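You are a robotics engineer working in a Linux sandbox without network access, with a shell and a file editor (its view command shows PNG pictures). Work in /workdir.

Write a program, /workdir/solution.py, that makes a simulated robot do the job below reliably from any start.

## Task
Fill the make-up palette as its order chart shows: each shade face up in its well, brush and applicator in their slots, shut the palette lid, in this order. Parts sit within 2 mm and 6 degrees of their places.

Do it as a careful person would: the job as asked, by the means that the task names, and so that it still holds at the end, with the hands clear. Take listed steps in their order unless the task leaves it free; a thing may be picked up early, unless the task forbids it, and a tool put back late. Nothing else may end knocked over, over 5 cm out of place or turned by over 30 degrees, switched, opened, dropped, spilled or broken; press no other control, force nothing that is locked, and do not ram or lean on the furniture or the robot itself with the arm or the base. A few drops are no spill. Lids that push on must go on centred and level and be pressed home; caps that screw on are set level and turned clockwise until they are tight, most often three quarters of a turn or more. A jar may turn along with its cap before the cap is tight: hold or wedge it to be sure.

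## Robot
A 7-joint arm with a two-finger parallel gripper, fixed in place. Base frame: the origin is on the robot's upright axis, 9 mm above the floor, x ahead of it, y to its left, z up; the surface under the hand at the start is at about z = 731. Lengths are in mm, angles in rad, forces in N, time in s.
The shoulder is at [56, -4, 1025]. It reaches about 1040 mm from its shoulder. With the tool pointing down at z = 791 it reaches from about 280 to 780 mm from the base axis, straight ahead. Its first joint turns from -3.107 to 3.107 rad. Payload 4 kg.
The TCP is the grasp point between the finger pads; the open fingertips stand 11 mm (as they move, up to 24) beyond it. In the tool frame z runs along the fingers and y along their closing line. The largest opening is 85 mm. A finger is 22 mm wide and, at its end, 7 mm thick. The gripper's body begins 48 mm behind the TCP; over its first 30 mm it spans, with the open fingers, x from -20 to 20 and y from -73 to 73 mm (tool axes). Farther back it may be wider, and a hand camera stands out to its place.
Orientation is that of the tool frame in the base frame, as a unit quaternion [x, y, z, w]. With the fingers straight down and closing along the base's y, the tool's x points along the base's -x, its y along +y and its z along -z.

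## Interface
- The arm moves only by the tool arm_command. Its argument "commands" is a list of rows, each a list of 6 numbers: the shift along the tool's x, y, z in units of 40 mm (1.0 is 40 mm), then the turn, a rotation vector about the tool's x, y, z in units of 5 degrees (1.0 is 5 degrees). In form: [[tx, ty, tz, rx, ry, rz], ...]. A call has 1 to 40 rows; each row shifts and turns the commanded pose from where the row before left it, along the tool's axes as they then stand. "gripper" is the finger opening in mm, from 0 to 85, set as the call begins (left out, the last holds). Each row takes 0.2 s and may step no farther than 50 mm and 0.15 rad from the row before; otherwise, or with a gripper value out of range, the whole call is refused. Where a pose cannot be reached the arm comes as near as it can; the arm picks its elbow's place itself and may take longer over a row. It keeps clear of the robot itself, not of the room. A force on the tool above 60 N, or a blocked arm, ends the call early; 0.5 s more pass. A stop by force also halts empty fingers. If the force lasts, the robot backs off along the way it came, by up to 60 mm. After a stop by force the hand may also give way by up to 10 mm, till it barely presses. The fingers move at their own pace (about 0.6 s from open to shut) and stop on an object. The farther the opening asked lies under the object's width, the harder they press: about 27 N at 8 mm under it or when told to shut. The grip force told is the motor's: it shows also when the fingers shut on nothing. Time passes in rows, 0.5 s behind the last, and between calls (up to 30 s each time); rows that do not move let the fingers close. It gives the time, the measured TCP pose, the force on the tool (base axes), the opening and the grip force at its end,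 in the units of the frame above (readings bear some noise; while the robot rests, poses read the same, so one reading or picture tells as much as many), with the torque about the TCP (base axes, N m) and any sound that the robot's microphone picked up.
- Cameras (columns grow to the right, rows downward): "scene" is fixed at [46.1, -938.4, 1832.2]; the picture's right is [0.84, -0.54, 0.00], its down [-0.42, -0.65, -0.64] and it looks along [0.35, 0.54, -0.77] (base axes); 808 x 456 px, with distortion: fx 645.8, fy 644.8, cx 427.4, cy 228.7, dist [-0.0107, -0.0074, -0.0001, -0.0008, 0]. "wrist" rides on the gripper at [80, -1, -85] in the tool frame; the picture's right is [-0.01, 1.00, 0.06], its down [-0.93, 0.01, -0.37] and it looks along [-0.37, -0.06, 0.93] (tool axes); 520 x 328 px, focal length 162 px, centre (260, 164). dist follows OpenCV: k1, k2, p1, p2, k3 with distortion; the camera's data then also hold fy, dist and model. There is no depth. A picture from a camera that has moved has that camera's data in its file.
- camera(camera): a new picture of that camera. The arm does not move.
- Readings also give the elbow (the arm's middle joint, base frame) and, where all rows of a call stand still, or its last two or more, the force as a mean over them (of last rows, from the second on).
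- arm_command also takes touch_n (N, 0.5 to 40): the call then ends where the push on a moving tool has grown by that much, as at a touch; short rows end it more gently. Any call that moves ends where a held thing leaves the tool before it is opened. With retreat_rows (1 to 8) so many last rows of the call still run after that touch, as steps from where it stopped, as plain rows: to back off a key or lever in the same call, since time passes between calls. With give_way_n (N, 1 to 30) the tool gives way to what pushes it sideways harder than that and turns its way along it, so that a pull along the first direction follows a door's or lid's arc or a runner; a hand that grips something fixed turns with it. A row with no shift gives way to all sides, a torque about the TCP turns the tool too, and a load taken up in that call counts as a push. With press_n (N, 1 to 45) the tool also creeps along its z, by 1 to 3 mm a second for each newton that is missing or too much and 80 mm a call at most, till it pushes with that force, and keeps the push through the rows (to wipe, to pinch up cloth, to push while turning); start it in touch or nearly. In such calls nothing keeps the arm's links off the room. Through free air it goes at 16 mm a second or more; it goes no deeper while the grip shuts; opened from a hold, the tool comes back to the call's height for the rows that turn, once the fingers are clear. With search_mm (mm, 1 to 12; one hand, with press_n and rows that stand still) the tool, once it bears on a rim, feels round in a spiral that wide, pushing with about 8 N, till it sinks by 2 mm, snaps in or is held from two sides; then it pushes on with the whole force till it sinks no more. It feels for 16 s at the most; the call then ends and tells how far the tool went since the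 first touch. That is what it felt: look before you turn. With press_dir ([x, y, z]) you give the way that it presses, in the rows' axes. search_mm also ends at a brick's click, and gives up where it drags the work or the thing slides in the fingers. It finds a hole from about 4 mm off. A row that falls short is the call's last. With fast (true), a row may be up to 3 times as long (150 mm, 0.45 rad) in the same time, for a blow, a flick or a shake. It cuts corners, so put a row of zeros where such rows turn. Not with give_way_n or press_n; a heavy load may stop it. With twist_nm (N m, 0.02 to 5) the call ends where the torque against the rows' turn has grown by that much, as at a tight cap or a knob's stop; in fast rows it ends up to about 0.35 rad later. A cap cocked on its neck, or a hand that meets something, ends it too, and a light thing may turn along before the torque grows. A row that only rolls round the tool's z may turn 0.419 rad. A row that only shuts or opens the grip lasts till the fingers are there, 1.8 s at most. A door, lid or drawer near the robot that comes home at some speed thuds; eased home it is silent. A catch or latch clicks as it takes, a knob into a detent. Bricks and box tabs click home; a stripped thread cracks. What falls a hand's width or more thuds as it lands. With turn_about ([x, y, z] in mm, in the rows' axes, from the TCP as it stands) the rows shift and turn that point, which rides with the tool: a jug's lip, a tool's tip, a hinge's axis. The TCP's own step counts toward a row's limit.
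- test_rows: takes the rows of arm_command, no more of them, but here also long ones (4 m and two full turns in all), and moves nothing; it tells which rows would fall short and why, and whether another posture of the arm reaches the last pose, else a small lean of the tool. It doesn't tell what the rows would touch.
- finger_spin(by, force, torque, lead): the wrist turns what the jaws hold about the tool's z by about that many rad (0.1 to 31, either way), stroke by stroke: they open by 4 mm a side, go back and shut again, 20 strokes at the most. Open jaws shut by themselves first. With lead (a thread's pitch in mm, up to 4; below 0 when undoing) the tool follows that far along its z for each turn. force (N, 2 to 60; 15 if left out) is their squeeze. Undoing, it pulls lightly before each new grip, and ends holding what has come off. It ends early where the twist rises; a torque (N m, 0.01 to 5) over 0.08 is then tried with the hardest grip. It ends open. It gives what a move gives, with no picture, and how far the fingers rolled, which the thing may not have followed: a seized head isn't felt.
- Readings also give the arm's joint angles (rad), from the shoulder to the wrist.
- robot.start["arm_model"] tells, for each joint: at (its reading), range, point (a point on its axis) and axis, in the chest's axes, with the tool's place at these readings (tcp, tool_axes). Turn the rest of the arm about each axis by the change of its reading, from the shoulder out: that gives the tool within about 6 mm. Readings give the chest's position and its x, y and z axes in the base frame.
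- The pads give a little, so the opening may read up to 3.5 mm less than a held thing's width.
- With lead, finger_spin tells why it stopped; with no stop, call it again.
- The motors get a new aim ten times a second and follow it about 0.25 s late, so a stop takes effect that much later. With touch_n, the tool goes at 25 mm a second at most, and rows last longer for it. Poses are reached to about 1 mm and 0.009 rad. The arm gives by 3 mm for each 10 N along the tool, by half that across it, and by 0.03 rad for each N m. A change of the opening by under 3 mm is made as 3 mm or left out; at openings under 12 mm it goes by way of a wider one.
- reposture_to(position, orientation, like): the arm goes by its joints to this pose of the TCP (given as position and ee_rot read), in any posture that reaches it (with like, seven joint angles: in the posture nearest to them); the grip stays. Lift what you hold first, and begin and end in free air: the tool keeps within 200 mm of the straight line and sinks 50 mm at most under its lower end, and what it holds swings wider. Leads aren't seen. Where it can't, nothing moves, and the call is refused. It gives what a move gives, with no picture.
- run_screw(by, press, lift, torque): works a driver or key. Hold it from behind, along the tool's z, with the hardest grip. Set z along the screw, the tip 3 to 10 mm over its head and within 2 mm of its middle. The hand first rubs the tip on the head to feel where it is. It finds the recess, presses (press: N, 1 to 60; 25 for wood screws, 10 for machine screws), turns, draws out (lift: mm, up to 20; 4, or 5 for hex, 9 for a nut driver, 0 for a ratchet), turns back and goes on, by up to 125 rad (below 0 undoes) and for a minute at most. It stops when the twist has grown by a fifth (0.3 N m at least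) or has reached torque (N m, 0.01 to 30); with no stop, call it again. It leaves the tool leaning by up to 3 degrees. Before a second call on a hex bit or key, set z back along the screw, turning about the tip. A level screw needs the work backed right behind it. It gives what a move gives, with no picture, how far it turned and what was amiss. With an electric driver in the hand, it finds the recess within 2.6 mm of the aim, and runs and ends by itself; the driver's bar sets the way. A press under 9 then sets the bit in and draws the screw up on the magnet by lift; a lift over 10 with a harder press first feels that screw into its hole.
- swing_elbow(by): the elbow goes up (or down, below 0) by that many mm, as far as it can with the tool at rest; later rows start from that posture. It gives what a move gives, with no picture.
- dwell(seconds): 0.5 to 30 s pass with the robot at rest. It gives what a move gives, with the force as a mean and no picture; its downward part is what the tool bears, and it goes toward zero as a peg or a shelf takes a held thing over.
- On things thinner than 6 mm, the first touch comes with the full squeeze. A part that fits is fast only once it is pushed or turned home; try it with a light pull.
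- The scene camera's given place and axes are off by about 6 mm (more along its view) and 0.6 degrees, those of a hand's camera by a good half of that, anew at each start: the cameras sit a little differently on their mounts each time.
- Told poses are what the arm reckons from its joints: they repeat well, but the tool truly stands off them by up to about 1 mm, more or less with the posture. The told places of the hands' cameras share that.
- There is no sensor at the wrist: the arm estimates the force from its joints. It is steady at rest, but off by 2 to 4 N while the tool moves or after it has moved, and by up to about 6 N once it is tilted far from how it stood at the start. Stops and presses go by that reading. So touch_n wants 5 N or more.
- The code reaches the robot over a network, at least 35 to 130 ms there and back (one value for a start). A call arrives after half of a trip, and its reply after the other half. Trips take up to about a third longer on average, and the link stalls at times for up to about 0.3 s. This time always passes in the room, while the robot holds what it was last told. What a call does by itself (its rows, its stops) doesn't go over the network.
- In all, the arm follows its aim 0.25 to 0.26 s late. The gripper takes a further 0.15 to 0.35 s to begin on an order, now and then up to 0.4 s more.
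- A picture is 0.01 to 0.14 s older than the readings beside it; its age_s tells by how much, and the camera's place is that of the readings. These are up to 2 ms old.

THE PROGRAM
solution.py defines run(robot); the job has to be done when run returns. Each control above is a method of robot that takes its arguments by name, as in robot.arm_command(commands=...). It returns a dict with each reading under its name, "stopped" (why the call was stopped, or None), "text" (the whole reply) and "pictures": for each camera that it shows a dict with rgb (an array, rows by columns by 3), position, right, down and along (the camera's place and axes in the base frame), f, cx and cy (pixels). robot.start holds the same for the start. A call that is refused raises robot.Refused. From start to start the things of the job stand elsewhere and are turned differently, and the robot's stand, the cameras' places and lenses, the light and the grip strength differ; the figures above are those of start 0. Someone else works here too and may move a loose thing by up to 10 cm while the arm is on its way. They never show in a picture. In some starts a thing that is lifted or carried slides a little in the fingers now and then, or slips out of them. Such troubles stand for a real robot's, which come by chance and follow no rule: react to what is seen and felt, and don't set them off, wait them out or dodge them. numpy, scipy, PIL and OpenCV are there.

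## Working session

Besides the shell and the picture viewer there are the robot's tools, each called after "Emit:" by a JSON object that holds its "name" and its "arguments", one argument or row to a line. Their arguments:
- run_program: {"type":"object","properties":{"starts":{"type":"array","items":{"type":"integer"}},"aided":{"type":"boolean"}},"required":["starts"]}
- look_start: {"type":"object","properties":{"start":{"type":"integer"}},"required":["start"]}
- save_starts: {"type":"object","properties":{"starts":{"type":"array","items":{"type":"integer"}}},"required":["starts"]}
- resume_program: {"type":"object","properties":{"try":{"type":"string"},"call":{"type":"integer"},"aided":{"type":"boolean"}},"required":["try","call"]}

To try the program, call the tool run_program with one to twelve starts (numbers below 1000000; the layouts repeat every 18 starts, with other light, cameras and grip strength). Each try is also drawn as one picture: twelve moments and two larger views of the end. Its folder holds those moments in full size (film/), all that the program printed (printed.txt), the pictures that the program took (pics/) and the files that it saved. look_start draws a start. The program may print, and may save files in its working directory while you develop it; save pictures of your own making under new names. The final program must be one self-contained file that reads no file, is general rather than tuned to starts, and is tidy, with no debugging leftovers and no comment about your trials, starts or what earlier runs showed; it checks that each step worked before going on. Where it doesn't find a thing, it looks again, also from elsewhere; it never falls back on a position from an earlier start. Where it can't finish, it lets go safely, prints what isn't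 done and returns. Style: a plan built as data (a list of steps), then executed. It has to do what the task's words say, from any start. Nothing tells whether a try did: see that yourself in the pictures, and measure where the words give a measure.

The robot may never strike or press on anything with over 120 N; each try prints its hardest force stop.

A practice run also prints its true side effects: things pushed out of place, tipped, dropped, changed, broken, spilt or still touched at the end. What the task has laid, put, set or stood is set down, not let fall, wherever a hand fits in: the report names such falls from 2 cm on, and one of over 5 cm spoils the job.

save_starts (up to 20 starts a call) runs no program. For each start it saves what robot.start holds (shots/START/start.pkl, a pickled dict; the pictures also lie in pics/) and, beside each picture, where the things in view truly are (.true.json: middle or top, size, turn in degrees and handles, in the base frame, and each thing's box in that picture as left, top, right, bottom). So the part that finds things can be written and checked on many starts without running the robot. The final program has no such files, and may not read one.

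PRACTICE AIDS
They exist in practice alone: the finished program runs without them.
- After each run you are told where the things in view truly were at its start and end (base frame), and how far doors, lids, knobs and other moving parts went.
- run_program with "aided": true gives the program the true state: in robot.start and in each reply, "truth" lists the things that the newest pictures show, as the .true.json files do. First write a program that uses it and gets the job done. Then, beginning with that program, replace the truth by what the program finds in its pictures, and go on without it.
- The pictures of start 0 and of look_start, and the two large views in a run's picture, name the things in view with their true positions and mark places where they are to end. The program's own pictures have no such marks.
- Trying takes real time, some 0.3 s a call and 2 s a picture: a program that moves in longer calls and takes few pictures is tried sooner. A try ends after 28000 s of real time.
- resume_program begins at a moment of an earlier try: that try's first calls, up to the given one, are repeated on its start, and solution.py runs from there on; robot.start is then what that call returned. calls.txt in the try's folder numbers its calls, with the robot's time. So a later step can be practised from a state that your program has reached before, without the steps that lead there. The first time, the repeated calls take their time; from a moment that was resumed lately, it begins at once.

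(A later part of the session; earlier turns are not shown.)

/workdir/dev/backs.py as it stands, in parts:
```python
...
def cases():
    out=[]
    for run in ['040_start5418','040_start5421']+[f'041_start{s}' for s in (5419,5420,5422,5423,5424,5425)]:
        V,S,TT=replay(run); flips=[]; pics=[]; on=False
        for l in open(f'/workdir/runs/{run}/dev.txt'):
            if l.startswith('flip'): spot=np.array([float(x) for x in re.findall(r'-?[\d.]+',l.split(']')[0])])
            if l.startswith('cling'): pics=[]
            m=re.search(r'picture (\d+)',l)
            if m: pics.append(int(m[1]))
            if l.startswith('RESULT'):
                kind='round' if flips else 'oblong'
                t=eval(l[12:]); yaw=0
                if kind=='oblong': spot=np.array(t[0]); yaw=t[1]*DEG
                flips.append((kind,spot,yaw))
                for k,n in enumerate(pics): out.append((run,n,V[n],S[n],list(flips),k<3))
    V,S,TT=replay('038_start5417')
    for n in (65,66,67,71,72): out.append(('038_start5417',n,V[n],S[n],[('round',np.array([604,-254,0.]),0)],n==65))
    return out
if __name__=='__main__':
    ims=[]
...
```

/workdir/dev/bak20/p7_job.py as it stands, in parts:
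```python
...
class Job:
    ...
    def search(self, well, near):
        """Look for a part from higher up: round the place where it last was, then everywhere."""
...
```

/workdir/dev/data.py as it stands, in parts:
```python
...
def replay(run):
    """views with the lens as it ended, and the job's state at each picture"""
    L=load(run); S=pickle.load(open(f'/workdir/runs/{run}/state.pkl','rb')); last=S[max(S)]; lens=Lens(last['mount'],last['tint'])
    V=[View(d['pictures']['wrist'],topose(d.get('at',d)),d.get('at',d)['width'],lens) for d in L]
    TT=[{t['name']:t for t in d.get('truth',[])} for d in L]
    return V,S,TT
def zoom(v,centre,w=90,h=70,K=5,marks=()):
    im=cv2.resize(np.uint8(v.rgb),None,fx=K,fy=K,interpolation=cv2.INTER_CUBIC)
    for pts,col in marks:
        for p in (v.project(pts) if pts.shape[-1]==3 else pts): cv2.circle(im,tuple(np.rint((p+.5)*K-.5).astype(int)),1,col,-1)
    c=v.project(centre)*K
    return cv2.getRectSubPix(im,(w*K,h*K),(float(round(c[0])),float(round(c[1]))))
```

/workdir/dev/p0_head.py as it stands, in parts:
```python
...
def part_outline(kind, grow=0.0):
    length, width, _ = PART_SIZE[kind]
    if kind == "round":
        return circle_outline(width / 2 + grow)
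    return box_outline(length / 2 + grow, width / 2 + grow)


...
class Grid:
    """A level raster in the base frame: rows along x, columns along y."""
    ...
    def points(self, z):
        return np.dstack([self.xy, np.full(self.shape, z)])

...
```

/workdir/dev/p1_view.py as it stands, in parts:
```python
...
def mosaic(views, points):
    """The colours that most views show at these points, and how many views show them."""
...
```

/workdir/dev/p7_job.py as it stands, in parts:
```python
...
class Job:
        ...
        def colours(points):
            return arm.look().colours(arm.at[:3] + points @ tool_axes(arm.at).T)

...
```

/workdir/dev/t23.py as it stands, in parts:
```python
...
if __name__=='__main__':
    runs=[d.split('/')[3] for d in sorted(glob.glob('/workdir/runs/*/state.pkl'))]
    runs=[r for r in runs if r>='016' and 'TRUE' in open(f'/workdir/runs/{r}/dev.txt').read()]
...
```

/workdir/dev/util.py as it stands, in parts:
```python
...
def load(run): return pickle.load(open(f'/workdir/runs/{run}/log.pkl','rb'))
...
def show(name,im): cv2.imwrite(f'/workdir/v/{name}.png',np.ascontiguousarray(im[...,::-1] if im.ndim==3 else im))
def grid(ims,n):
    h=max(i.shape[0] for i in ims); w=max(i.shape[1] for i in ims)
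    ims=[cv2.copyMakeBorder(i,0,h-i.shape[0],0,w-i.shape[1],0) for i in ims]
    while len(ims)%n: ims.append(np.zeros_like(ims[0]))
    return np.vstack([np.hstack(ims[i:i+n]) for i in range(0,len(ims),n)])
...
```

```bash
cd /workdir && ls runs | tail -12; for r in 5426 5427 5428 5429 5430; do echo == $r; grep -E "^(locate|fitted|TROUBLE|STEP|flip)" runs/042_start$r/dev.txt | cut -c1-170 | tail -22; done
```

```text
041_start5424
041_start5425
042_start5426
042_start5427
042_start5428
042_start5429
042_start5430
042_start5431
042_start5432
042_start5433
042_start5434
042_start5435
== 5426
TROUBLE the hand has no room at the part
locate 7 P(round [ 487.1 -687.2  747.9] y0.0 w7 d12.7 p0.0 b0.0)
fitted P(round [ 488.9 -689.5  747.9] y-0.1 w7 d12.7 p0.0 b0.0) False TRUE [[440.0, 241.0, 744.0], 20.0, 180]
TROUBLE the hand has no room at the part
locate 7 P(round [ 486.2 -688.7  747.9] y0.0 w7 d12.1 p0.0 b0.0)
fitted P(round [ 489.  -689.2  747.9] y-0.0 w7 d12.1 p0.0 b0.0) False TRUE [[440.0, 241.0, 744.0], 20.0, 180]
TROUBLE the hand has no room at the part
locate 7 P(round [ 486.3 -688.4  747.9] y0.0 w7 d12.5 p0.0 b0.0)
fitted P(round [ 489.  -689.1  747.9] y-0.1 w7 d12.5 p0.0 b0.0) False TRUE [[440.0, 241.0, 744.0], 20.0, 180]
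TROUBLE the hand has no room at the part
locate 7 P(round [ 486.3 -688.3  747.9] y0.0 w7 d12.2 p0.0 b0.0)
fitted P(round [ 489.  -689.3  747.9] y-0.1 w7 d12.2 p0.0 b0.0) False TRUE [[440.0, 241.0, 744.0], 20.0, 180]
TROUBLE the hand has no room at the part
locate 7 P(round [ 490.8 -687.   747.9] y0.0 w7 d11.6 p0.0 b0.0)
fitted P(round [ 489.  -689.1  747.9] y-0.1 w7 d11.6 p0.0 b0.0) False TRUE [[440.0, 241.0, 744.0], 20.0, 180]
TROUBLE the hand has no room at the part
locate 7 P(round [ 490.8 -686.8  747.9] y0.0 w7 d11.7 p0.0 b0.0)
fitted P(round [ 489.  -689.2  747.9] y-0.1 w7 d11.7 p0.0 b0.0) False TRUE [[440.0, 241.0, 744.0], 20.0, 180]
TROUBLE the hand has no room at the part
locate 7 P(round [ 486.4 -688.4  747.9] y0.0 w7 d12.1 p0.0 b0.0)
fitted P(round [ 489.  -689.1  747.9] y-0.1 w7 d12.1 p0.0 b0.0) False TRUE [[440.0, 241.0, 744.0], 20.0, 180]
TROUBLE the hand has no room at the part
== 5427
TROUBLE the hand has no room at the part
locate 7 P(round [ 585.6 -571.   741.5] y0.0 w7 d9.6 p0.0 b0.0)
fitted P(round [ 585.9 -570.9  741.5] y0.0 w7 d9.6 p0.0 b0.0) False TRUE [[440.0, 21.0, 738.0], -170.0, 180]
TROUBLE the hand has no room at the part
locate 7 P(round [ 584.6 -570.1  741.5] y0.0 w7 d9.6 p0.0 b0.0)
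fitted P(round [ 586.  -571.1  741.5] y0.1 w7 d9.6 p0.0 b0.0) False TRUE [[440.0, 21.0, 738.0], -170.0, 180]
TROUBLE the hand has no room at the part
locate 7 P(round [ 584.6 -570.3  741.5] y0.0 w7 d9.5 p0.0 b0.0)
fitted P(round [ 585.9 -571.1  741.5] y0.1 w7 d9.5 p0.0 b0.0) False TRUE [[440.0, 21.0, 738.0], -170.0, 180]
TROUBLE the hand has no room at the part
locate 7 P(round [ 584.6 -570.3  741.5] y0.0 w7 d9.4 p0.0 b0.0)
fitted P(round [ 585.9 -571.1  741.5] y0.1 w7 d9.4 p0.0 b0.0) False TRUE [[440.0, 21.0, 738.0], -170.0, 180]
TROUBLE the hand has no room at the part
locate 7 P(round [ 584.5 -570.2  741.5] y0.0 w7 d9.4 p0.0 b0.0)
fitted P(round [ 585.9 -571.1  741.5] y0.1 w7 d9.4 p0.0 b0.0) False TRUE [[440.0, 21.0, 738.0], -170.0, 180]
TROUBLE the hand has no room at the part
locate 7 P(round [ 584.6 -570.2  741.5] y0.0 w7 d9.4 p0.0 b0.0)
fitted P(round [ 585.9 -571.   741.5] y0.1 w7 d9.4 p0.0 b0.0) False TRUE [[440.0, 21.0, 738.0], -170.0, 180]
TROUBLE the hand has no room at the part
locate 7 P(round [ 584.6 -570.2  741.5] y0.0 w7 d9.8 p0.0 b0.0)
fitted P(round [ 585.9 -571.   741.5] y0.1 w7 d9.8 p0.0 b0.0) False TRUE [[440.0, 21.0, 738.0], -170.0, 180]
TROUBLE the hand has no room at the part
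== 5428
TROUBLE the hand has no room at the part
locate 7 P(round [ 485.5 -575.2  752. ] y0.0 w7 d9.4 p0.0 b0.0)
fitted P(round [ 487.3 -577.1  752. ] y0.0 w7 d9.4 p0.0 b0.0) False TRUE [[639.0, 242.0, 748.0], 47.0, 180]
TROUBLE the hand has no room at the part
locate 7 P(round [ 490.7 -576.4  752. ] y0.0 w7 d8.5 p0.0 b0.0)
fitted P(round [ 489.2 -575.8  752. ] y-0.0 w7 d8.5 p0.0 b0.0) False TRUE [[639.0, 242.0, 748.0], 47.0, 180]
TROUBLE the hand has no room at the part
locate 7 P(round [ 488.1 -578.2  752. ] y0.0 w7 d9.5 p0.0 b0.0)
fitted P(round [ 488.1 -578.2  752. ] y0.0 w7 d9.5 p0.0 b0.0) False TRUE [[639.0, 242.0, 748.0], 47.0, 180]
TROUBLE the hand has no room at the part
locate 7 P(round [ 488.5 -574.5  752. ] y0.0 w7 d9.4 p0.0 b0.0)
fitted P(round [ 489.1 -575.6  752. ] y0.1 w7 d9.4 p0.0 b0.0) False TRUE [[639.0, 242.0, 748.0], 47.0, 180]
TROUBLE the hand has no room at the part
locate 7 P(round [ 487.9 -575.   752. ] y0.0 w7 d8.5 p0.0 b0.0)
fitted P(round [ 488.4 -576.   752. ] y0.0 w7 d8.5 p0.0 b0.0) False TRUE [[639.0, 242.0, 748.0], 47.0, 180]
TROUBLE the hand has no room at the part
locate 7 P(round [ 488.7 -573.8  752. ] y0.0 w7 d9.7 p0.0 b0.0)
fitted P(round [ 489.2 -576.1  752. ] y-0.0 w7 d9.7 p0.0 b0.0) False TRUE [[639.0, 242.0, 748.0], 47.0, 180]
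TROUBLE the hand has no room at the part
locate 7 P(round [ 489.6 -576.9  752. ] y0.0 w7 d9.6 p0.0 b0.0)
fitted P(round [ 489.5 -576.5  752. ] y-0.0 w7 d9.6 p0.0 b0.0) False TRUE [[639.0, 242.0, 748.0], 47.0, 180]
TROUBLE the hand has no room at the part
== 5429
locate 7 None
locate 7 None
locate 7 P(round [579.3 301.3 749.6] y0.0 w7 d19.5 p0.0 b0.0)
fitted P(round [579.3 301.3 749.6] y0.0 w7 d19.5 p0.0 b0.0) True TRUE [[579.0, 302.0, 746.0], -87.0, 180]
locate 7 P(round [578.8 301.7 749.6] y0.1 w7 d19.6 p0.0 b0.0)
fitted P(round [578.8 301.7 749.6] y0.1 w7 d19.6 p0.0 b0.0) True TRUE [[579.0, 302.0, 746.0], -87.0, 180]
locate 7 P(round [ 592.2 -534.4  749.6] y0.0 w7 d13.2 p0.0 b0.0)
locate 7 None
locate 7 None
locate 7 None
locate 7 P(round [ 587.3 -537.6  749.6] y0.0 w7 d12.3 p0.0 b0.0)
locate 7 None
locate 7 P(round [578.8 301.5 749.6] y-0.0 w7 d19.5 p0.0 b0.0)
fitted P(round [578.7 301.4 749.6] y-0.0 w7 d19.5 p0.0 b0.0) True TRUE [[579.0, 302.0, 746.0], -87.0, 180]
locate 7 P(round [579.3 301.2 749.6] y0.1 w7 d19.6 p0.0 b0.0)
fitted P(round [579.3 301.3 749.6] y0.1 w7 d19.6 p0.0 b0.0) True TRUE [[579.0, 302.0, 746.0], -87.0, 180]
locate 7 None
locate 7 P(round [579.2 301.4 749.6] y0.3 w7 d19.5 p0.0 b0.0)
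fitted P(round [579.2 301.4 749.6] y0.3 w7 d19.5 p0.0 b0.0) True TRUE [[579.0, 302.0, 746.0], -87.0, 180]
flip [520.   300.   739.81] -90 741.76 G([579.2 301.4 763.4] [15.  0.  0.] w27.3 o42 tw0 False) -0.1
locate 7 P(round [520.1 301.3 749.6] y0.0 w7 d4.1 p0.0 b0.0)
fitted P(round [520.1 301.7 749.6] y0.0 w7 d4.1 p0.0 b0.0) False TRUE [[519.0, 302.0, 746.0], 42.0, 0]
== 5430
locate 7 P(round [ 472.1 -465.8  743. ] y0.0 w7 d11.0 p0.0 b0.0)
locate 7 P(round [ 532.3 -391.8  743. ] y0.0 w7 d10.3 p0.0 b0.0)
locate 7 P(round [ 526.6 -403.2  743. ] y0.0 w7 d6.6 p0.0 b0.0)
fitted P(round [ 525.5 -403.6  743. ] y0.0 w7 d6.6 p0.0 b0.0) False TRUE [[380.0, 158.0, 739.0], 111.0, 180]
TROUBLE the hand has no room at the part
locate 7 P(round [ 472.  -467.3  743. ] y0.0 w7 d9.9 p0.0 b0.0)
locate 7 P(round [ 533.7 -393.3  743. ] y0.0 w7 d9.9 p0.0 b0.0)
locate 7 P(round [ 523.6 -403.2  743. ] y0.0 w7 d8.7 p0.0 b0.0)
fitted P(round [ 523.6 -403.2  743. ] y0.0 w7 d8.7 p0.0 b0.0) False TRUE [[380.0, 158.0, 739.0], 111.0, 180]
TROUBLE the hand has no room at the part
locate 7 P(round [ 471.5 -466.9  743. ] y0.0 w7 d9.4 p0.0 b0.0)
locate 7 P(round [ 479.4 -457.2  743. ] y0.0 w7 d9.5 p0.0 b0.0)
fitted P(round [ 479.4 -457.2  743. ] y0.0 w7 d9.5 p0.0 b0.0) False TRUE [[380.0, 158.0, 739.0], 111.0, 180]
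TROUBLE the fingers did not close on the part
locate 7 P(round [ 532.1 -395.2  743. ] y0.0 w7 d10.4 p0.0 b0.0)
locate 7 P(round [ 524.9 -403.6  743. ] y0.0 w7 d8.2 p0.0 b0.0)
fitted P(round [ 524.9 -403.6  743. ] y0.0 w7 d8.2 p0.0 b0.0) False TRUE [[380.0, 158.0, 739.0], 111.0, 180]
TROUBLE the hand has no room at the part
locate 7 P(round [ 480.4 -476.3  743. ] y0.0 w7 d9.0 p0.0 b0.0)
locate 7 P(round [ 486.7 -465.1  743. ] y0.0 w7 d9.9 p0.0 b0.0)
fitted P(round [ 486.7 -465.1  743. ] y0.0 w7 d9.9 p0.0 b0.0) False TRUE [[380.0, 158.0, 739.0], 111.0, 180]
TROUBLE the fingers did not close on the part
```

```bash
cd /workdir && python -c "
import pickle
L=pickle.load(open('runs/042_start5426/log.pkl','rb'))
for t in L[0]['truth']: print(t)
" | cut -c1-220; cat dev/util.py
```

```text
{'name': 'cream eyeshadow', 'centre': [719.0, 215.0, 744.0], 'size': [30.0, 30.0, 9.0], 'yaw': 119.0, 'tilt': 0, 'foot_top_z': [740.0, 748.0]}
{'name': 'gold eyeshadow', 'centre': [518.0, 206.0, 744.0], 'size': [30.0, 30.0, 9.0], 'yaw': -116.0, 'tilt': 0, 'foot_top_z': [740.0, 748.0]}
{'name': 'orange eyeshadow', 'centre': [456.0, -196.0, 744.0], 'size': [30.0, 30.0, 9.0], 'yaw': 60.0, 'tilt': 0, 'foot_top_z': [740.0, 748.0]}
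{'name': 'pink eyeshadow', 'centre': [393.0, -293.0, 744.0], 'size': [30.0, 30.0, 9.0], 'yaw': 99.0, 'tilt': 0, 'foot_top_z': [740.0, 748.0]}
{'name': 'red eyeshadow', 'centre': [604.0, -185.0, 744.0], 'size': [30.0, 30.0, 9.0], 'yaw': -169.0, 'tilt': 0, 'foot_top_z': [740.0, 748.0]}
{'name': 'purple eyeshadow', 'centre': [473.0, -280.0, 744.0], 'size': [30.0, 30.0, 9.0], 'yaw': 53.0, 'tilt': 0, 'foot_top_z': [740.0, 748.0]}
{'name': 'teal eyeshadow', 'centre': [647.0, 283.0, 744.0], 'size': [30.0, 30.0, 9.0], 'yaw': 102.0, 'tilt': 0, 'foot_top_z': [740.0, 748.0]}
{'name': 'brown eyeshadow', 'centre': [444.0, 102.0, 744.0], 'size': [30.0, 30.0, 9.0], 'yaw': 61.0, 'tilt': 0, 'foot_top_z': [740.0, 748.0]}
{'name': 'black eyeshadow', 'centre': [405.0, 288.0, 744.0], 'size': [30.0, 30.0, 9.0], 'yaw': -87.0, 'tilt': 0, 'foot_top_z': [740.0, 748.0]}
{'name': 'pink blusher', 'centre': [622.0, 157.0, 744.0], 'size': [36.0, 49.0, 9.0], 'yaw': 106.0, 'tilt': 0, 'foot_top_z': [740.0, 748.0]}
{'name': 'brown bronzer', 'centre': [573.0, 228.0, 744.0], 'size': [36.0, 49.0, 9.0], 'yaw': -149.0, 'tilt': 0, 'foot_top_z': [740.0, 748.0]}
{'name': 'eye brush', 'centre': [548.0, -248.0, 745.0], 'size': [11.0, 51.0, 6.0], 'yaw': -92.0, 'tilt': 90, 'foot_top_z': [740.0, 750.0]}
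{'name': 'sponge applicator', 'centre': [588.0, -364.0, 743.0], 'size': [11.0, 51.0, 6.0], 'yaw': -76.0, 'tilt': 0, 'foot_top_z': [740.0, 746.0]}
{'name': 'palette lid', 'centre': [690.0, -1.0, 807.0], 'handles': [[727.0, -4.0, 862.0]], 'moves': 'turns', 'axis': [0.07, 1.0, 0.0], 'pivot': [646.0, 2.0, 756.0], 'now': 125.0, 'shut_open': [0.0, 125.0]}
{'name': 'palette case', 'centre': [579.0, 7.0, 750.0], 'size': [203.0, 128.0, 12.0], 'yaw': -94.0, 'tilt': 0, 'foot_top_z': [744.0, 756.0]}
{'name': 'green eyeshadow', 'centre': [660.0, 222.0, 744.0], 'size': [30.0, 30.0, 9.0], 'yaw': -94.0, 'tilt': 0, 'foot_top_z': [740.0, 748.0]}
import numpy as np, cv2, pickle, json
def load(run): return pickle.load(open(f'/workdir/runs/{run}/log.pkl','rb'))
def proj(c,P):
    d=P-c['position']; z=d@c['along']
    return np.stack([c['cx']+c['f']*(d@c['right'])/z, c['cy']+c.get('fy',c['f'])*(d@c['down'])/z],-1)
def ortho(c,o,ex,ey,w,h,res):
    u,v=np.meshgrid((np.arange(w)-w/2)*res,(np.arange(h)-h/2)*res)
    P=np.asarray(o,float)+u[...,None]*ex+v[...,None]*ey
    m=proj(c,P).astype(np.float32)-0.5
    return cv2.remap(c['rgb'],m[...,0],m[...,1],cv2.INTER_CUBIC)
def show(name,im): cv2.imwrite(f'/workdir/v/{name}.png',np.ascontiguousarray(im[...,::-1] if im.ndim==3 else im))
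def grid(ims,n):
    h=max(i.shape[0] for i in ims); w=max(i.shape[1] for i in ims)
    ims=[cv2.copyMakeBorder(i,0,h-i.shape[0],0,w-i.shape[1],0) for i in ims]
    while len(ims)%n: ims.append(np.zeros_like(ims[0]))
    return np.vstack([np.hstack(ims[i:i+n]) for i in range(0,len(ims),n)])
def truth(s):
    T={}
    for c in ('scene','wrist'):
        for t in json.load(open(f'/workdir/shots/{s}/pics/000_{c}.true.json'))['things']: T[t['name']]=t
    return T
```

```bash
cd /workdir/dev && cat > t31.py <<'E'
from data import *
import re
ims=[]
for s in range(5426,5436):
    run=f'042_start{s}'
    V,S,TT=replay(run); n=0; got=[]
    for l in open(f'/workdir/runs/{run}/dev.txt'):
        m=re.search(r'picture (\d+)',l)
        if m: n=int(m[1])
        if l.startswith('locate 7 P'):
            c=np.array([float(x) for x in re.findall(r'-?[\d.]+',l.split('[')[1].split(']')[0])]); d=float(re.search(r' d([\d.]+)',l)[1])
            if d<17 and c[1]<-330 and all(np.linalg.norm(c-g)>40 for g in got) and len(got)<2:
                got.append(c); print(s,n,c,d)
                ims.append(zoom(V[n],c,90,80,3,[(c+part_outline('round')[0]*1.05,(255,0,0))]))
show('a',grid(ims,5))
E
python t31.py
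```

```text
5426 82 [ 486.9 -684.4  747.9] 12.7
5427 86 [ 585.7 -571.   741.5] 10.3
5428 80 [ 496.9 -567.3  752. ] 9.8
5429 79 [ 571.9 -548.6  749.6] 9.3
5430 77 [ 469.5 -459.1  743. ] 9.3
5430 78 [ 534.2 -394.1  743. ] 9.7
5431 85 [ 566.5 -453.4  740.7] 13.5
5431 90 [ 583.5 -337.4  740.7] 13.5
5432 85 [ 559.1 -603.5  753.5] 7.5
5432 90 [ 512.3 -618.   753.5] 7.6
5433 76 [ 566.5 -433.4  740.9] 7.4
5433 81 [ 553.3 -332.9  740.9] 13.1
5434 78 [ 557.2 -416.5  755.1] 12.5
5434 79 [ 539.2 -584.6  755.1] 9.1
5435 77 [ 663.7 -361.6  749.4] 3.4
5435 95 [ 530.1 -738.4  749.4] 11.9
```

View /workdir/v/a.png

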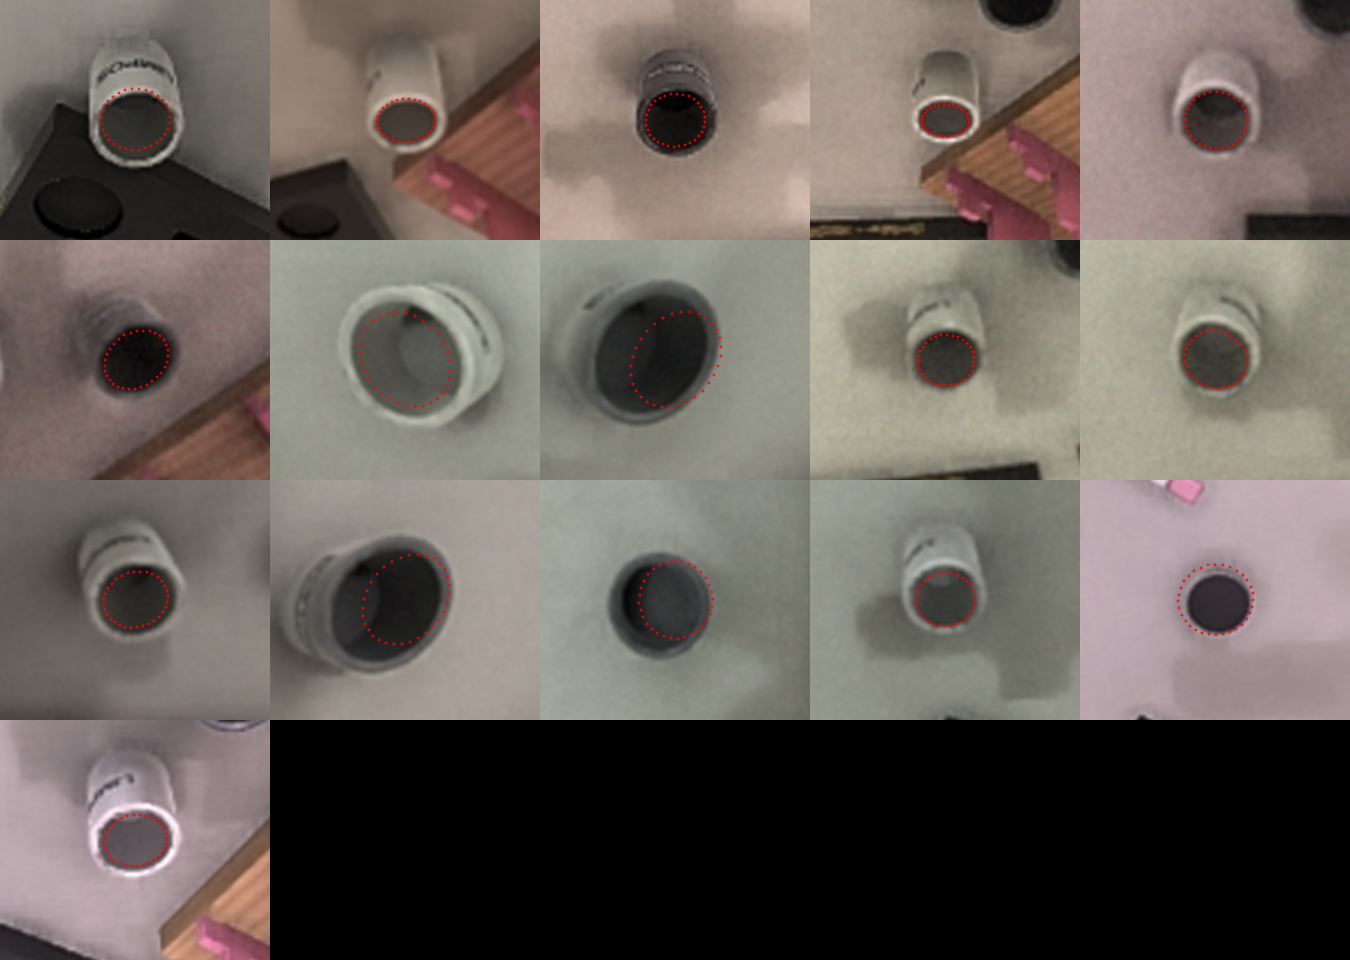

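```bash
cd /workdir && sed -n 1,140p dev/p1_view.py; ls runs | grep -E "^03[3-9]|^04" | tr '\n' ' '; ls runs/*/state.pkl | wc -l
```

```text
# -------------------------------------------------------------------------------------- vision

@dataclass
class Lens:
    """What is learnt about the hand camera: the error of its mount (a shift and a turn in its
    own axes) and the tint that it gives the bare table."""
    mount: np.ndarray = field(default_factory=lambda: np.zeros(6))
    tint: np.ndarray = field(default_factory=lambda: np.zeros(3))


class View:
    """A picture of the hand camera, with the pose and the opening at which it was taken."""

    def __init__(self, picture, tool, opening, lens):
        self.rgb = np.asarray(picture["rgb"], np.float32)
        self.told_place = np.array(picture["position"], float)
        self.told_axes = np.array([picture[k] for k in ("right", "down", "along")], float).T
        self.focal = picture["f"]
        self.centre = np.array([picture["cx"], picture["cy"]]) - 0.5
        self.tool, self.opening, self.lens = tool, opening, lens
        self.masks = {}

    def camera(self, mount=None):
        mount = self.lens.mount if mount is None else mount
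        return (self.told_place + self.told_axes @ mount[:3],
                self.told_axes @ cv2.Rodrigues(mount[3:])[0])

    @property
    def place(self):
        return self.camera()[0]

    def project(self, points, mount=None):
        place, axes = self.camera(mount)
        local = (points - place) @ axes
        return self.centre + self.focal * local[..., :2] / np.maximum(local[..., 2:], 1e-2)

    def on_level(self, pixels, z):
        """The points at height `z` that these pixels show."""
        place, axes = self.camera()
        rays = (pixels - self.centre) / self.focal @ axes[:, :2].T + axes[:, 2]
        return place + rays * (z - place[2]) / np.minimum(rays[..., 2:], -1e-3)

    def open_pixels(self, margin):
        """1 where the hand, grown by `margin`, does not cover the picture."""
        if margin not in self.masks:
            mask = np.zeros(self.rgb.shape[:2], np.float32)
            mask[1:-1, 1:-1] = 1
            axes = tool_axes(self.tool)
            for low, high in hand_boxes(self.opening)[:SEEN_BOXES]:
                limits = zip(np.subtract(low, margin), np.add(high, margin))
                corners = np.array(list(itertools.product(*limits))) @ axes.T + self.tool[:3]
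                pixels = np.clip(self.project(corners), -4000, 4000)
                cv2.fillConvexPoly(mask, cv2.convexHull(np.rint(pixels).astype(np.int32)), 0)
            self.masks[margin] = mask
        return self.masks[margin]

    def sees(self, points, margin=4.0):
        return sample(self.open_pixels(margin), self.project(points)) > 0.99

    def colours(self, points):
        return sample(self.lab, self.project(points))

    @cached_property
    def coarse(self):
        """Logarithms of the colours at a quarter of the size, and where they may show the table."""
        logs = np.log(cv2.blur(self.rgb, (5, 5))[2::4, 2::4] + 2)
        rows, columns = np.indices(logs.shape[:2]) * 4 + 2
        spots = self.on_level(np.dstack([columns, rows]), TABLE_GUESS)
        span = np.linalg.norm(spots[..., :2], axis=-1)
        return logs, (span > 280) & (span < 1000) & (self.open_pixels(4.0)[2::4, 2::4] > 0)

    @cached_property
    def lab(self):
        """Lab colours as they would be in even light on a neutral grey table."""
        logs, usable = self.coarse
        plain = usable & (np.linalg.norm(tints(logs) - self.lens.tint, axis=-1) < 0.06)
        level = np.percentile(logs[plain if plain.sum() > 50 else usable].mean(1), 60)
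        table = np.float32(self.lens.tint + np.full(logs.shape, level))
        for sigma in (20, 10, 5):
            excess = logs - table
            plain = np.float32(usable & (np.linalg.norm(tints(excess), axis=-1) < 0.04)
                               & (np.abs(excess.mean(-1)) < 0.25))
            table += (cv2.GaussianBlur(excess * plain[..., None], (0, 0), sigma)
                      / (cv2.GaussianBlur(plain, (0, 0), sigma)[..., None] + 0.05))
        table = np.exp(cv2.resize(table, self.rgb.shape[1::-1]))
        return cv2.cvtColor(np.clip(0.6 * self.rgb / table, 0, 1), cv2.COLOR_RGB2Lab)


def tints(logs):
    return logs - logs.mean(-1, keepdims=True)


def table_tint(views):
    """The commonest tint among the brighter pixels."""
    logs = np.vstack([view.coarse[0][view.coarse[1]] for view in views])
    spread = tints(logs[logs.sum(1) > np.percentile(logs.sum(1), 30)])
    tint = np.median(spread, axis=0)
    for _ in range(4):
        distance = np.linalg.norm(spread - tint, axis=1)
        tint = spread[distance <= np.percentile(distance, 60)].mean(0)
    return tint


def sample(image, pixels):
    """The image's values at any array of pixels; zero outside the image."""
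    flat = np.clip(np.float32(pixels).reshape(-1, 2), -9, 9999)
    rows = np.resize(flat, (len(flat) // 256 + 1, 256, 2))
    values = cv2.remap(image, rows, None, cv2.INTER_LINEAR).reshape(-1, *image.shape[2:])
    return values[:len(flat)].reshape(pixels.shape[:-1] + image.shape[2:])


def find_edges(view, image, points, normals, span, least, margin=1.5):
    """Look along each outline normal, `span` pixels each way, for the steepest rise of `image`.
    Gives the indices of the points that have one, its pixels and the normals in the picture."""
    pixels = view.project(points)
    along = view.project(points + 0.3 * np.cross(UP, normals)) - pixels
    across = along[:, ::-1] * [1, -1]
    across /= np.maximum(np.linalg.norm(across, axis=1, keepdims=True), 1e-9)
    across *= np.sign(np.sum(across * (view.project(points + 0.3 * normals) - pixels), 1))[:, None]
    steps = np.arange(-span - 1.5, span + 1.51, 0.25)
    lines = pixels[:, None] + steps[:, None] * across[:, None]
    seen = sample(view.open_pixels(margin), lines).min(1) > 0.99
    slope = 4 * ndimage.gaussian_filter1d(sample(image, lines), 2.2, axis=1, order=1)[:, 5:-5]
    best = slope.argmax(1)
    found = np.flatnonzero(seen & (best > 0) & (best < slope.shape[1] - 1) & (slope.max(1) > least))
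    before, peak, after = (slope[found, best[found] + k] for k in (-1, 0, 1))
    offset = steps[5 + best[found]] + 0.125 * (before - after) / (before - 2 * peak + after - 1e-9)
    return found, pixels[found] + offset[:, None] * across[found], across[found]


def mosaic(views, points):
    """The colours that most views show at these points, and how many views show them."""
    seen = np.array([view.sees(points) for view in views])
    layers = np.sort(np.where(seen[..., None], [view.colours(points) for view in views], np.inf), 0)
    count = seen.sum(0)
    middle = [np.take_along_axis(layers, k[None, ..., None], 0)[0]
              for k in (np.maximum(count - 1, 0) // 2, count // 2)]
    return np.float32(np.where(count[..., None] > 0, sum(middle) / 2, BARE)), count
033_start18 033_start26 033_start3006 033_start3014 034_start720009 034_start720010 034_start720011 034_start720012 034_start720013 034_start720014 034_start720015 034_start720016 034_start720017 035_start720018 035_start720019 035_start720020 035_start720021 035_start720022 035_start720023 035_start720024 035_start720025 035_start720026 036_start720025 037_start720025 038_start5400 038_start5407 038_start5408 038_start5411 038_start5414 038_start5417 039_start720025 040_start5418 040_start5421 041_start5419 041_start5420 041_start5422 041_start5423 041_start5424 041_start5425 042_start5426 042_start5427 042_start5428 042_start5429 042_start5430 042_start5431 042_start5432 042_start5433 042_start5434 042_start5435 76
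```

```bash
cd /workdir/dev && cat > t32.py <<'E'
from data import *
import re, os
from multiprocessing import Pool
def prof(part, view, earlier, half=20):
    patch = Grid(part - half, part + half, 2.0).points(part[2]).reshape(-1, 3)
    rays = (patch - view.place) / (patch - view.place)[:, 2:]
    rises = np.arange(0, 60, 3.0)
    before = mosaic(earlier, patch + rises[:, None, None] * rays)[0][..., 0]
    with np.errstate(all='ignore'):
        like = np.nan_to_num(np.corrcoef(view.colours(patch)[:, 0], before)[0, 1:])
    return rises, like
def one(run):
    out=[]
    try: V,S,TT=replay(run)
    except Exception as e: return out
    n=0; first=None
    for l in open(f'/workdir/runs/{run}/dev.txt'):
        m=re.search(r'picture (\d+)',l)
        if m: n=int(m[1])
        if l.startswith('STEP find the parts'): first=n
        if l.startswith('locate') and 'P(round' in l and first:
            c=np.array([float(x) for x in re.findall(r'-?[\d.]+',l.split('[')[1].split(']')[0])]); d=float(re.search(r' d([\d.]+)',l)[1])
            r,k=prof(c,V[n],V[1:first+1])
            tr=[t for t in TT[n].values() if 'eyeshadow' in t['name']]
            real=None if not TT[0] else any(np.linalg.norm(np.array(t['centre'][:2])-c[:2])<8 for t in tr)
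            out.append((run,n,int(l.split()[1]),c,d,real,k))
    return out
if __name__=='__main__':
    runs=sorted(p.split('/')[-2] for p in glob.glob('/workdir/runs/*/state.pkl'))
    with Pool(os.cpu_count()) as p: R=sum(p.map(one,runs),[])
    pickle.dump(R,open('t32.pkl','wb'))
    r=np.arange(0,60,3.0)
    for real in (True,False,None):
        X=[x for x in R if x[5] is real]; print(real,len(X))
        for x in X:
            k=x[6]; tall=k.max()>0.6 and r[k.argmax()]>15
            if (real is False and not tall) or (real is not False and r[k.argmax()]>15 and k.max()>0.45): print('  ',x[:5],round(k.max(),2),r[k.argmax()])
    X=[x for x in R if x[5] is False and x[2]==7]
    print(np.sort([x[6].max() for x in X]), np.sort([r[x[6].argmax()] for x in X]))
E
nproc; time python t32.py 2>&1 | tail -90
```

```text
2
True 622
   ('014_start4', 52, 5, array([739.3,  80.1, 743.2]), 3.9) 0.54 36.0
   ('014_start4', 56, 5, array([740.6,  80.1, 743.2]), 3.7) 0.47 30.0
   ('014_start4', 60, 5, array([739.2,  78.8, 743.2]), 3.7) 0.51 30.0
   ('014_start4', 64, 5, array([740.7,  78.9, 743.2]), 3.7) 0.47 30.0
   ('014_start4', 68, 5, array([740.2,  80.6, 743.2]), 4.0) 0.48 33.0
   ('014_start4', 72, 5, array([739.4,  80.5, 743.2]), 4.0) 0.5 33.0
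   ('014_start4', 76, 5, array([740.6,  78.7, 743.2]), 4.1) 0.47 30.0
   ('014_start4', 89, 7, array([520.9, 160.7, 743.2]), 2.8) 0.46 21.0
   ('020_start19', 55, 6, array([476.8, 556.8, 752. ]), 4.5) 0.53 57.0
   ('020_start36', 32, 4, array([ 740. , -340.7,  740.2]), 4.9) 0.51 33.0
   ('038_start5411', 59, 6, array([ 718.3, -160.5,  749.3]), 2.6) 0.47 21.0
   ('042_start5427', 76, 7, array([439.6,  20.9, 741.5]), 19.2) 0.46 36.0
False 107
   ('040_start5418', 31, 4, array([ 739.7, -309. ,  740. ]), 3.2) 0.86 0.0
   ('040_start5421', 31, 4, array([422.5, 248.1, 756.7]), 5.7) 0.94 0.0
   ('041_start5419', 31, 4, array([763.2, -19.7, 752.7]), 4.0) 0.87 0.0
   ('041_start5422', 36, 4, array([430.2, 497.5, 742.4]), 3.9) 0.91 0.0
   ('041_start5423', 33, 4, array([688. , -39.3, 748.1]), 5.1) 0.86 0.0
   ('041_start5424', 31, 4, array([ 424.4, -260.4,  754.6]), 3.5) 0.86 0.0
   ('041_start5425', 32, 4, array([438.4, -33.4, 743.1]), 4.6) 0.88 0.0
   ('042_start5429', 85, 7, array([ 572.2, -546.1,  749.6]), 9.6) 0.74 15.0
   ('042_start5429', 88, 7, array([ 576.5, -526. ,  749.6]), 12.2) 0.42 27.0
   ('042_start5429', 90, 7, array([ 574. , -548.3,  749.6]), 10.1) 0.65 12.0
   ('042_start5429', 101, 7, array([ 592.2, -534.4,  749.6]), 13.2) 0.23 0.0
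   ('042_start5429', 108, 7, array([ 587.3, -537.6,  749.6]), 12.3) 0.07 0.0
   ('042_start5430', 94, 7, array([ 480.4, -476.3,  743. ]), 9.0) 0.44 15.0
   ('042_start5430', 95, 7, array([ 486.7, -465.1,  743. ]), 9.9) 0.66 15.0
   ('042_start5431', 87, 7, array([ 576.1, -450.7,  740.7]), 14.1) 0.56 36.0
   ('042_start5431', 88, 7, array([ 572.2, -444.9,  740.7]), 9.2) 0.53 36.0
   ('042_start5431', 89, 7, array([ 538.1, -430.9,  740.7]), 14.3) 0.45 24.0
   ('042_start5431', 91, 7, array([ 535.9, -447.6,  740.7]), 8.3) 0.45 24.0
   ('042_start5431', 92, 7, array([ 543.8, -430.5,  740.7]), 9.1) 0.53 21.0
   ('042_start5431', 94, 7, array([ 541.5, -444.3,  740.7]), 8.7) 0.44 21.0
   ('042_start5431', 95, 7, array([ 540.4, -422.8,  740.7]), 14.0) 0.45 24.0
   ('042_start5431', 96, 7, array([ 545.5, -427.4,  740.7]), 15.0) 0.52 9.0
   ('042_start5431', 100, 7, array([ 549.8, -433.7,  740.7]), 11.7) 0.72 0.0
   ('042_start5431', 111, 7, array([ 549.8, -432.7,  740.7]), 12.8) 0.71 3.0
   ('042_start5431', 114, 7, array([ 538.5, -433.3,  740.7]), 12.6) 0.46 18.0
   ('042_start5432', 82, 7, array([926.4, 291. , 753.5]), 19.7) -0.04 57.0
   ('042_start5432', 86, 7, array([ 548.9, -610.2,  753.5]), 5.7) 0.42 54.0
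   ('042_start5432', 87, 7, array([ 550.7, -606.5,  753.5]), 5.5) 0.35 54.0
   ('042_start5432', 88, 7, array([ 545. , -616.2,  753.5]), 6.6) 0.19 27.0
   ('042_start5432', 89, 7, array([ 555.8, -626.7,  753.5]), 6.9) 0.77 15.0
   ('042_start5432', 90, 7, array([ 512.3, -618. ,  753.5]), 7.6) 0.29 18.0
   ('042_start5434', 80, 7, array([ 521.6, -573.4,  755.1]), 10.9) 0.39 51.0
   ('042_start5434', 81, 7, array([ 523.4, -574.3,  755.1]), 10.5) 0.57 48.0
   ('042_start5434', 82, 7, array([ 543.1, -568.9,  755.1]), 8.8) 0.29 42.0
   ('042_start5434', 85, 7, array([ 507.8, -136.6,  755.1]), 9.4) 0.24 45.0
   ('042_start5434', 86, 7, array([ 511.2, -140.6,  755.1]), 8.6) 0.25 27.0
   ('042_start5434', 87, 7, array([ 511.6, -137.1,  755.1]), 8.4) 0.22 24.0
   ('042_start5434', 93, 7, array([ 494.7, -124.5,  755.1]), 8.2) 0.11 57.0
   ('042_start5434', 94, 7, array([ 487.6, -127. ,  755.1]), 8.8) 0.03 57.0
None 0
[-0.04  0.03  0.07  0.11  0.19  0.22  0.23  0.24  0.25  0.29  0.29  0.35  0.39  0.42  0.42  0.44  0.44  0.45  0.45  0.45  0.46  0.52  0.53  0.53  0.56  0.57  0.62  0.64  0.65  0.66  0.66  0.66  0.71
  0.72  0.73  0.74  0.75  0.76  0.77  0.79  0.79  0.8   0.8   0.8   0.81  0.82  0.83  0.84  0.85  0.87  0.88  0.89  0.89  0.89  0.9   0.9   0.9   0.9   0.9   0.9   0.9   0.9   0.91  0.91  0.91  0.91
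  0.91  0.91  0.91  0.92  0.92  0.92  0.92  0.92  0.92  0.92  0.92  0.92  0.92  0.92  0.93  0.93  0.93  0.93  0.93  0.93  0.93  0.93  0.93  0.93  0.93  0.94  0.94  0.94  0.94  0.95  0.95  0.95  0.95
  0.96] [ 0.  0.  0.  3.  9. 12. 15. 15. 15. 15. 18. 18. 21. 21. 21. 21. 24. 24. 24. 24. 27. 27. 27. 27. 30. 30. 30. 30. 30. 30. 30. 30. 30. 30. 30. 33. 33. 33. 33. 33. 33. 33. 33. 33. 33. 33. 33. 33. 33.
 33. 33. 33. 33. 33. 33. 33. 33. 33. 33. 33. 33. 33. 33. 33. 36. 36. 36. 36. 36. 36. 36. 36. 36. 36. 36. 36. 36. 36. 39. 39. 39. 39. 39. 39. 39. 42. 42. 42. 42. 42. 45. 48. 51. 54. 54. 54. 57. 57.
 57. 57.]
real	0m17.687s
user	0m21.493s
sys	0m5.335s
```

```bash
cd /workdir/dev && cat > t33.py <<'E'
from data import *
V,S,TT=replay('042_start5432')
c=np.array([926.4,291,753.5])
show('a',np.hstack([cv2.resize(np.uint8(V[82].rgb),(634,400)),zoom(V[82],c,90,80,5,[(c+part_outline('round')[0]*1.05,(255,0,0))])]))
E
python t33.py; for r in 5426 5427 5428 5429 5430 5431 5432 5433 5434 5435; do echo == $r; grep -E "^fitted.* True " ../runs/042_start$r/dev.txt | awk '{print $2,$3,$4,$5,$6,$7,$8,$9}' | cut -c1-60 | tr '\n' ';' | cut -c1-420; echo; done
```

```text
== 5426
P(oblong [419.1 20.1 747.9] y93.0 w0 d19.7 p0.0;P(oblong [419.7 20.3 747.9] y92.8 w0 d19.4 p0.0;P(oblong [419.8 20.3 747.9] y92.9 w0 d19.4 p0.0;P(round [439.2 239.9 747.9] y0.3 w7 d19.5 p0.0;P(round [439.7 240.3 747.9] y-0.0 w7 d19.3 p0.0;P(round [439. 239.7 747.9] y-0.1 w7 d19.4 p0.0;P(round [439.3 239.9 747.9] y-0.2 w7 d19.4 p0.0;

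== 5427
P(oblong [439.3 41. 741.5] y95.3 w0 d19.4 p0.0;P(oblong [439.7 40.8 741.5] y95.7 w0 d19.4 p0.0;P(oblong [439.4 41.1 741.5] y95.3 w0 d19.5 p0.0;P(oblong [851. -14.4 741.5] y90.8 w0 d19.8 p0.0;P(oblong [439.7 40.9 741.5] y95.8 w0 d19.4 p0.0;P(oblong [439.8 40.7 741.5] y95.6 w0 d19.3 p0.0;P(round [439.2 21.1 741.5] y-0.3 w7 d19.3 p0.0;P(round [439.6 20.9 741.5] y-0.1 w7 d19.2 p0.0;P(round [439.2 21. 741.5] y0.6 w7 d19.3

== 5428
P(oblong [639.1 261.7 752. ] y112.9 w0 d19.5;P(oblong [638.6 261.4 752. ] y114.6 w0 d19.5;P(oblong [638.8 261.4 752. ] y113.5 w0 d19.5;P(oblong [638.6 261.5 752. ] y114.7 w0 d19.5;P(oblong [638.6 261.5 752. ] y114.3 w0 d19.6;P(oblong [638.5 261.4 752. ] y114.9 w0 d19.5;P(oblong [638.8 261.3 752. ] y114.0 w0 d19.6;P(round [638.9 241.9 752. ] y0.0 w7 d19.5;P(round [639.2 242.2 752. ] y-0.2 w7 d19.3;P(round [639.1 242.1

== 5429
P(oblong [501.3 298.4 749.6] y36.0 w0 d19.7 p0.0;P(oblong [503.7 298.1 749.6] y34.1 w0 d19.7 p0.0;P(oblong [501.5 298.3 749.6] y34.8 w0 d19.7 p0.0;P(oblong [800. 61.8 749.6] y87.5 w0 d19.9 p0.0;P(oblong [503.8 297.8 749.6] y34.5 w0 d19.7 p0.0;P(oblong [504. 298. 749.6] y34.8 w0 d19.7 p0.0;P(round [579.5 301.2 749.6] y-0.5 w7 d19.5 p0.0;P(round [579. 301.6 749.6] y-0.2 w7 d19.5 p0.0;P(round [579.2 301.3 749.6] y0.0 w7

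== 5430
P(oblong [399.8 58.4 743. ] y100.2 w0 d19.8;P(oblong [399.5 58.3 743. ] y100.2 w0 d19.7;P(oblong [399.7 58.8 743. ] y100.3 w0 d19.6;P(round [380. 158.2 743. ] y-0.1 w7 d19.4;P(round [379.8 158.4 743. ] y-0.8 w7 d19.4;P(round [379.4 158. 743. ] y0.2 w7 d19.6;P(round [380. 157.9 743. ] y0.1 w7 d19.4;

== 5431
P(oblong [439.4 79.8 740.7] y101.7 w0 d19.7 p0.0;P(oblong [439.3 79.9 740.7] y101.5 w0 d19.7 p0.0;P(round [539.6 420.1 740.7] y0.1 w7 d19.7 p0.0;P(round [539.3 420.1 740.7] y-0.0 w7 d19.7 p0.0;P(round [539.1 420.5 740.7] y0.0 w7 d19.8 p0.0;P(round [539. 420.3 740.7] y0.0 w7 d19.8 p0.0;

== 5432
P(oblong [598.7 321.6 753.5] y31.0 w0 d19.9 p0.0;P(oblong [598.6 321.7 753.5] y30.4 w0 d19.6 p0.0;P(oblong [599. 321.6 753.5] y31.2 w0 d19.8 p0.0;P(oblong [598.7 321.6 753.5] y30.6 w0 d19.6 p0.0;P(round [539. 320.4 753.5] y0.1 w7 d19.7 p0.0;P(round [539.2 320.7 753.5] y-0.4 w7 d19.8 p0.0;P(round [926.4 291. 753.5] y-0.1 w7 d19.7 p0.0;

== 5433
P(oblong [478.3 401.4 741. ] y134.3 w0 d19.4;P(oblong [478.5 401.6 741. ] y133.5 w0 d19.3;P(oblong [478.1 401.4 741. ] y134.1 w0 d19.5;P(oblong [478.7 401.8 741. ] y133.5 w0 d19.3;P(oblong [478.1 401.5 741. ] y133.9 w0 d19.5;P(oblong [478.6 401.8 741. ] y133.4 w0 d19.3;P(round [519.5 400.1 740.9] y0.2 w7 d19.4 p0.0;P(round [520. 400.5 740.9] y-0.1 w7 d19.3 p0.0;P(round [519.7 399.9 740.9] y0.0 w7 d19.5 p0.0;P(round [

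== 5434
P(oblong [419.3 36.7 755.1] y96.4 w0 d19.6 p0.0;P(oblong [419.8 37.3 755.1] y98.2 w0 d19.6 p0.0;P(oblong [419.3 37.6 755.1] y97.4 w0 d19.6 p0.0;P(oblong [419.8 37.1 755.1] y97.6 w0 d19.5 p0.0;P(oblong [419.1 37.2 755.1] y97.2 w0 d19.6 p0.0;P(oblong [419.1 36.9 755.1] y96.0 w0 d19.6 p0.0;P(oblong [419.7 37.3 755.1] y97.7 w0 d19.5 p0.0;P(round [439.6 -63.2 755.1] y-0.1 w7 d19.5 p0.0;P(round [440.1 -63.1 755.1] y0.0 w7 

== 5435
P(oblong [659.3 140.7 749.4] y13.5 w0 d19.6 p0.0;P(oblong [659.7 140.8 749.4] y13.9 w0 d19.5 p0.0;P(oblong [659.5 141. 749.4] y13.7 w0 d19.5 p0.0;P(oblong [659.5 140.4 749.4] y13.4 w0 d19.7 p0.0;P(oblong [660. 140.8 749.4] y13.9 w0 d19.5 p0.0;P(oblong [660. 140.6 749.4] y13.4 w0 d19.5 p0.0;P(oblong [596.3 188.4 749.4] y16.6 w0 d19.5 p0.0;P(oblong [596.2 188.5 749.4] y16.4 w0 d19.5 p0.0;P(oblong [596. 188.4 749.4] y15
```

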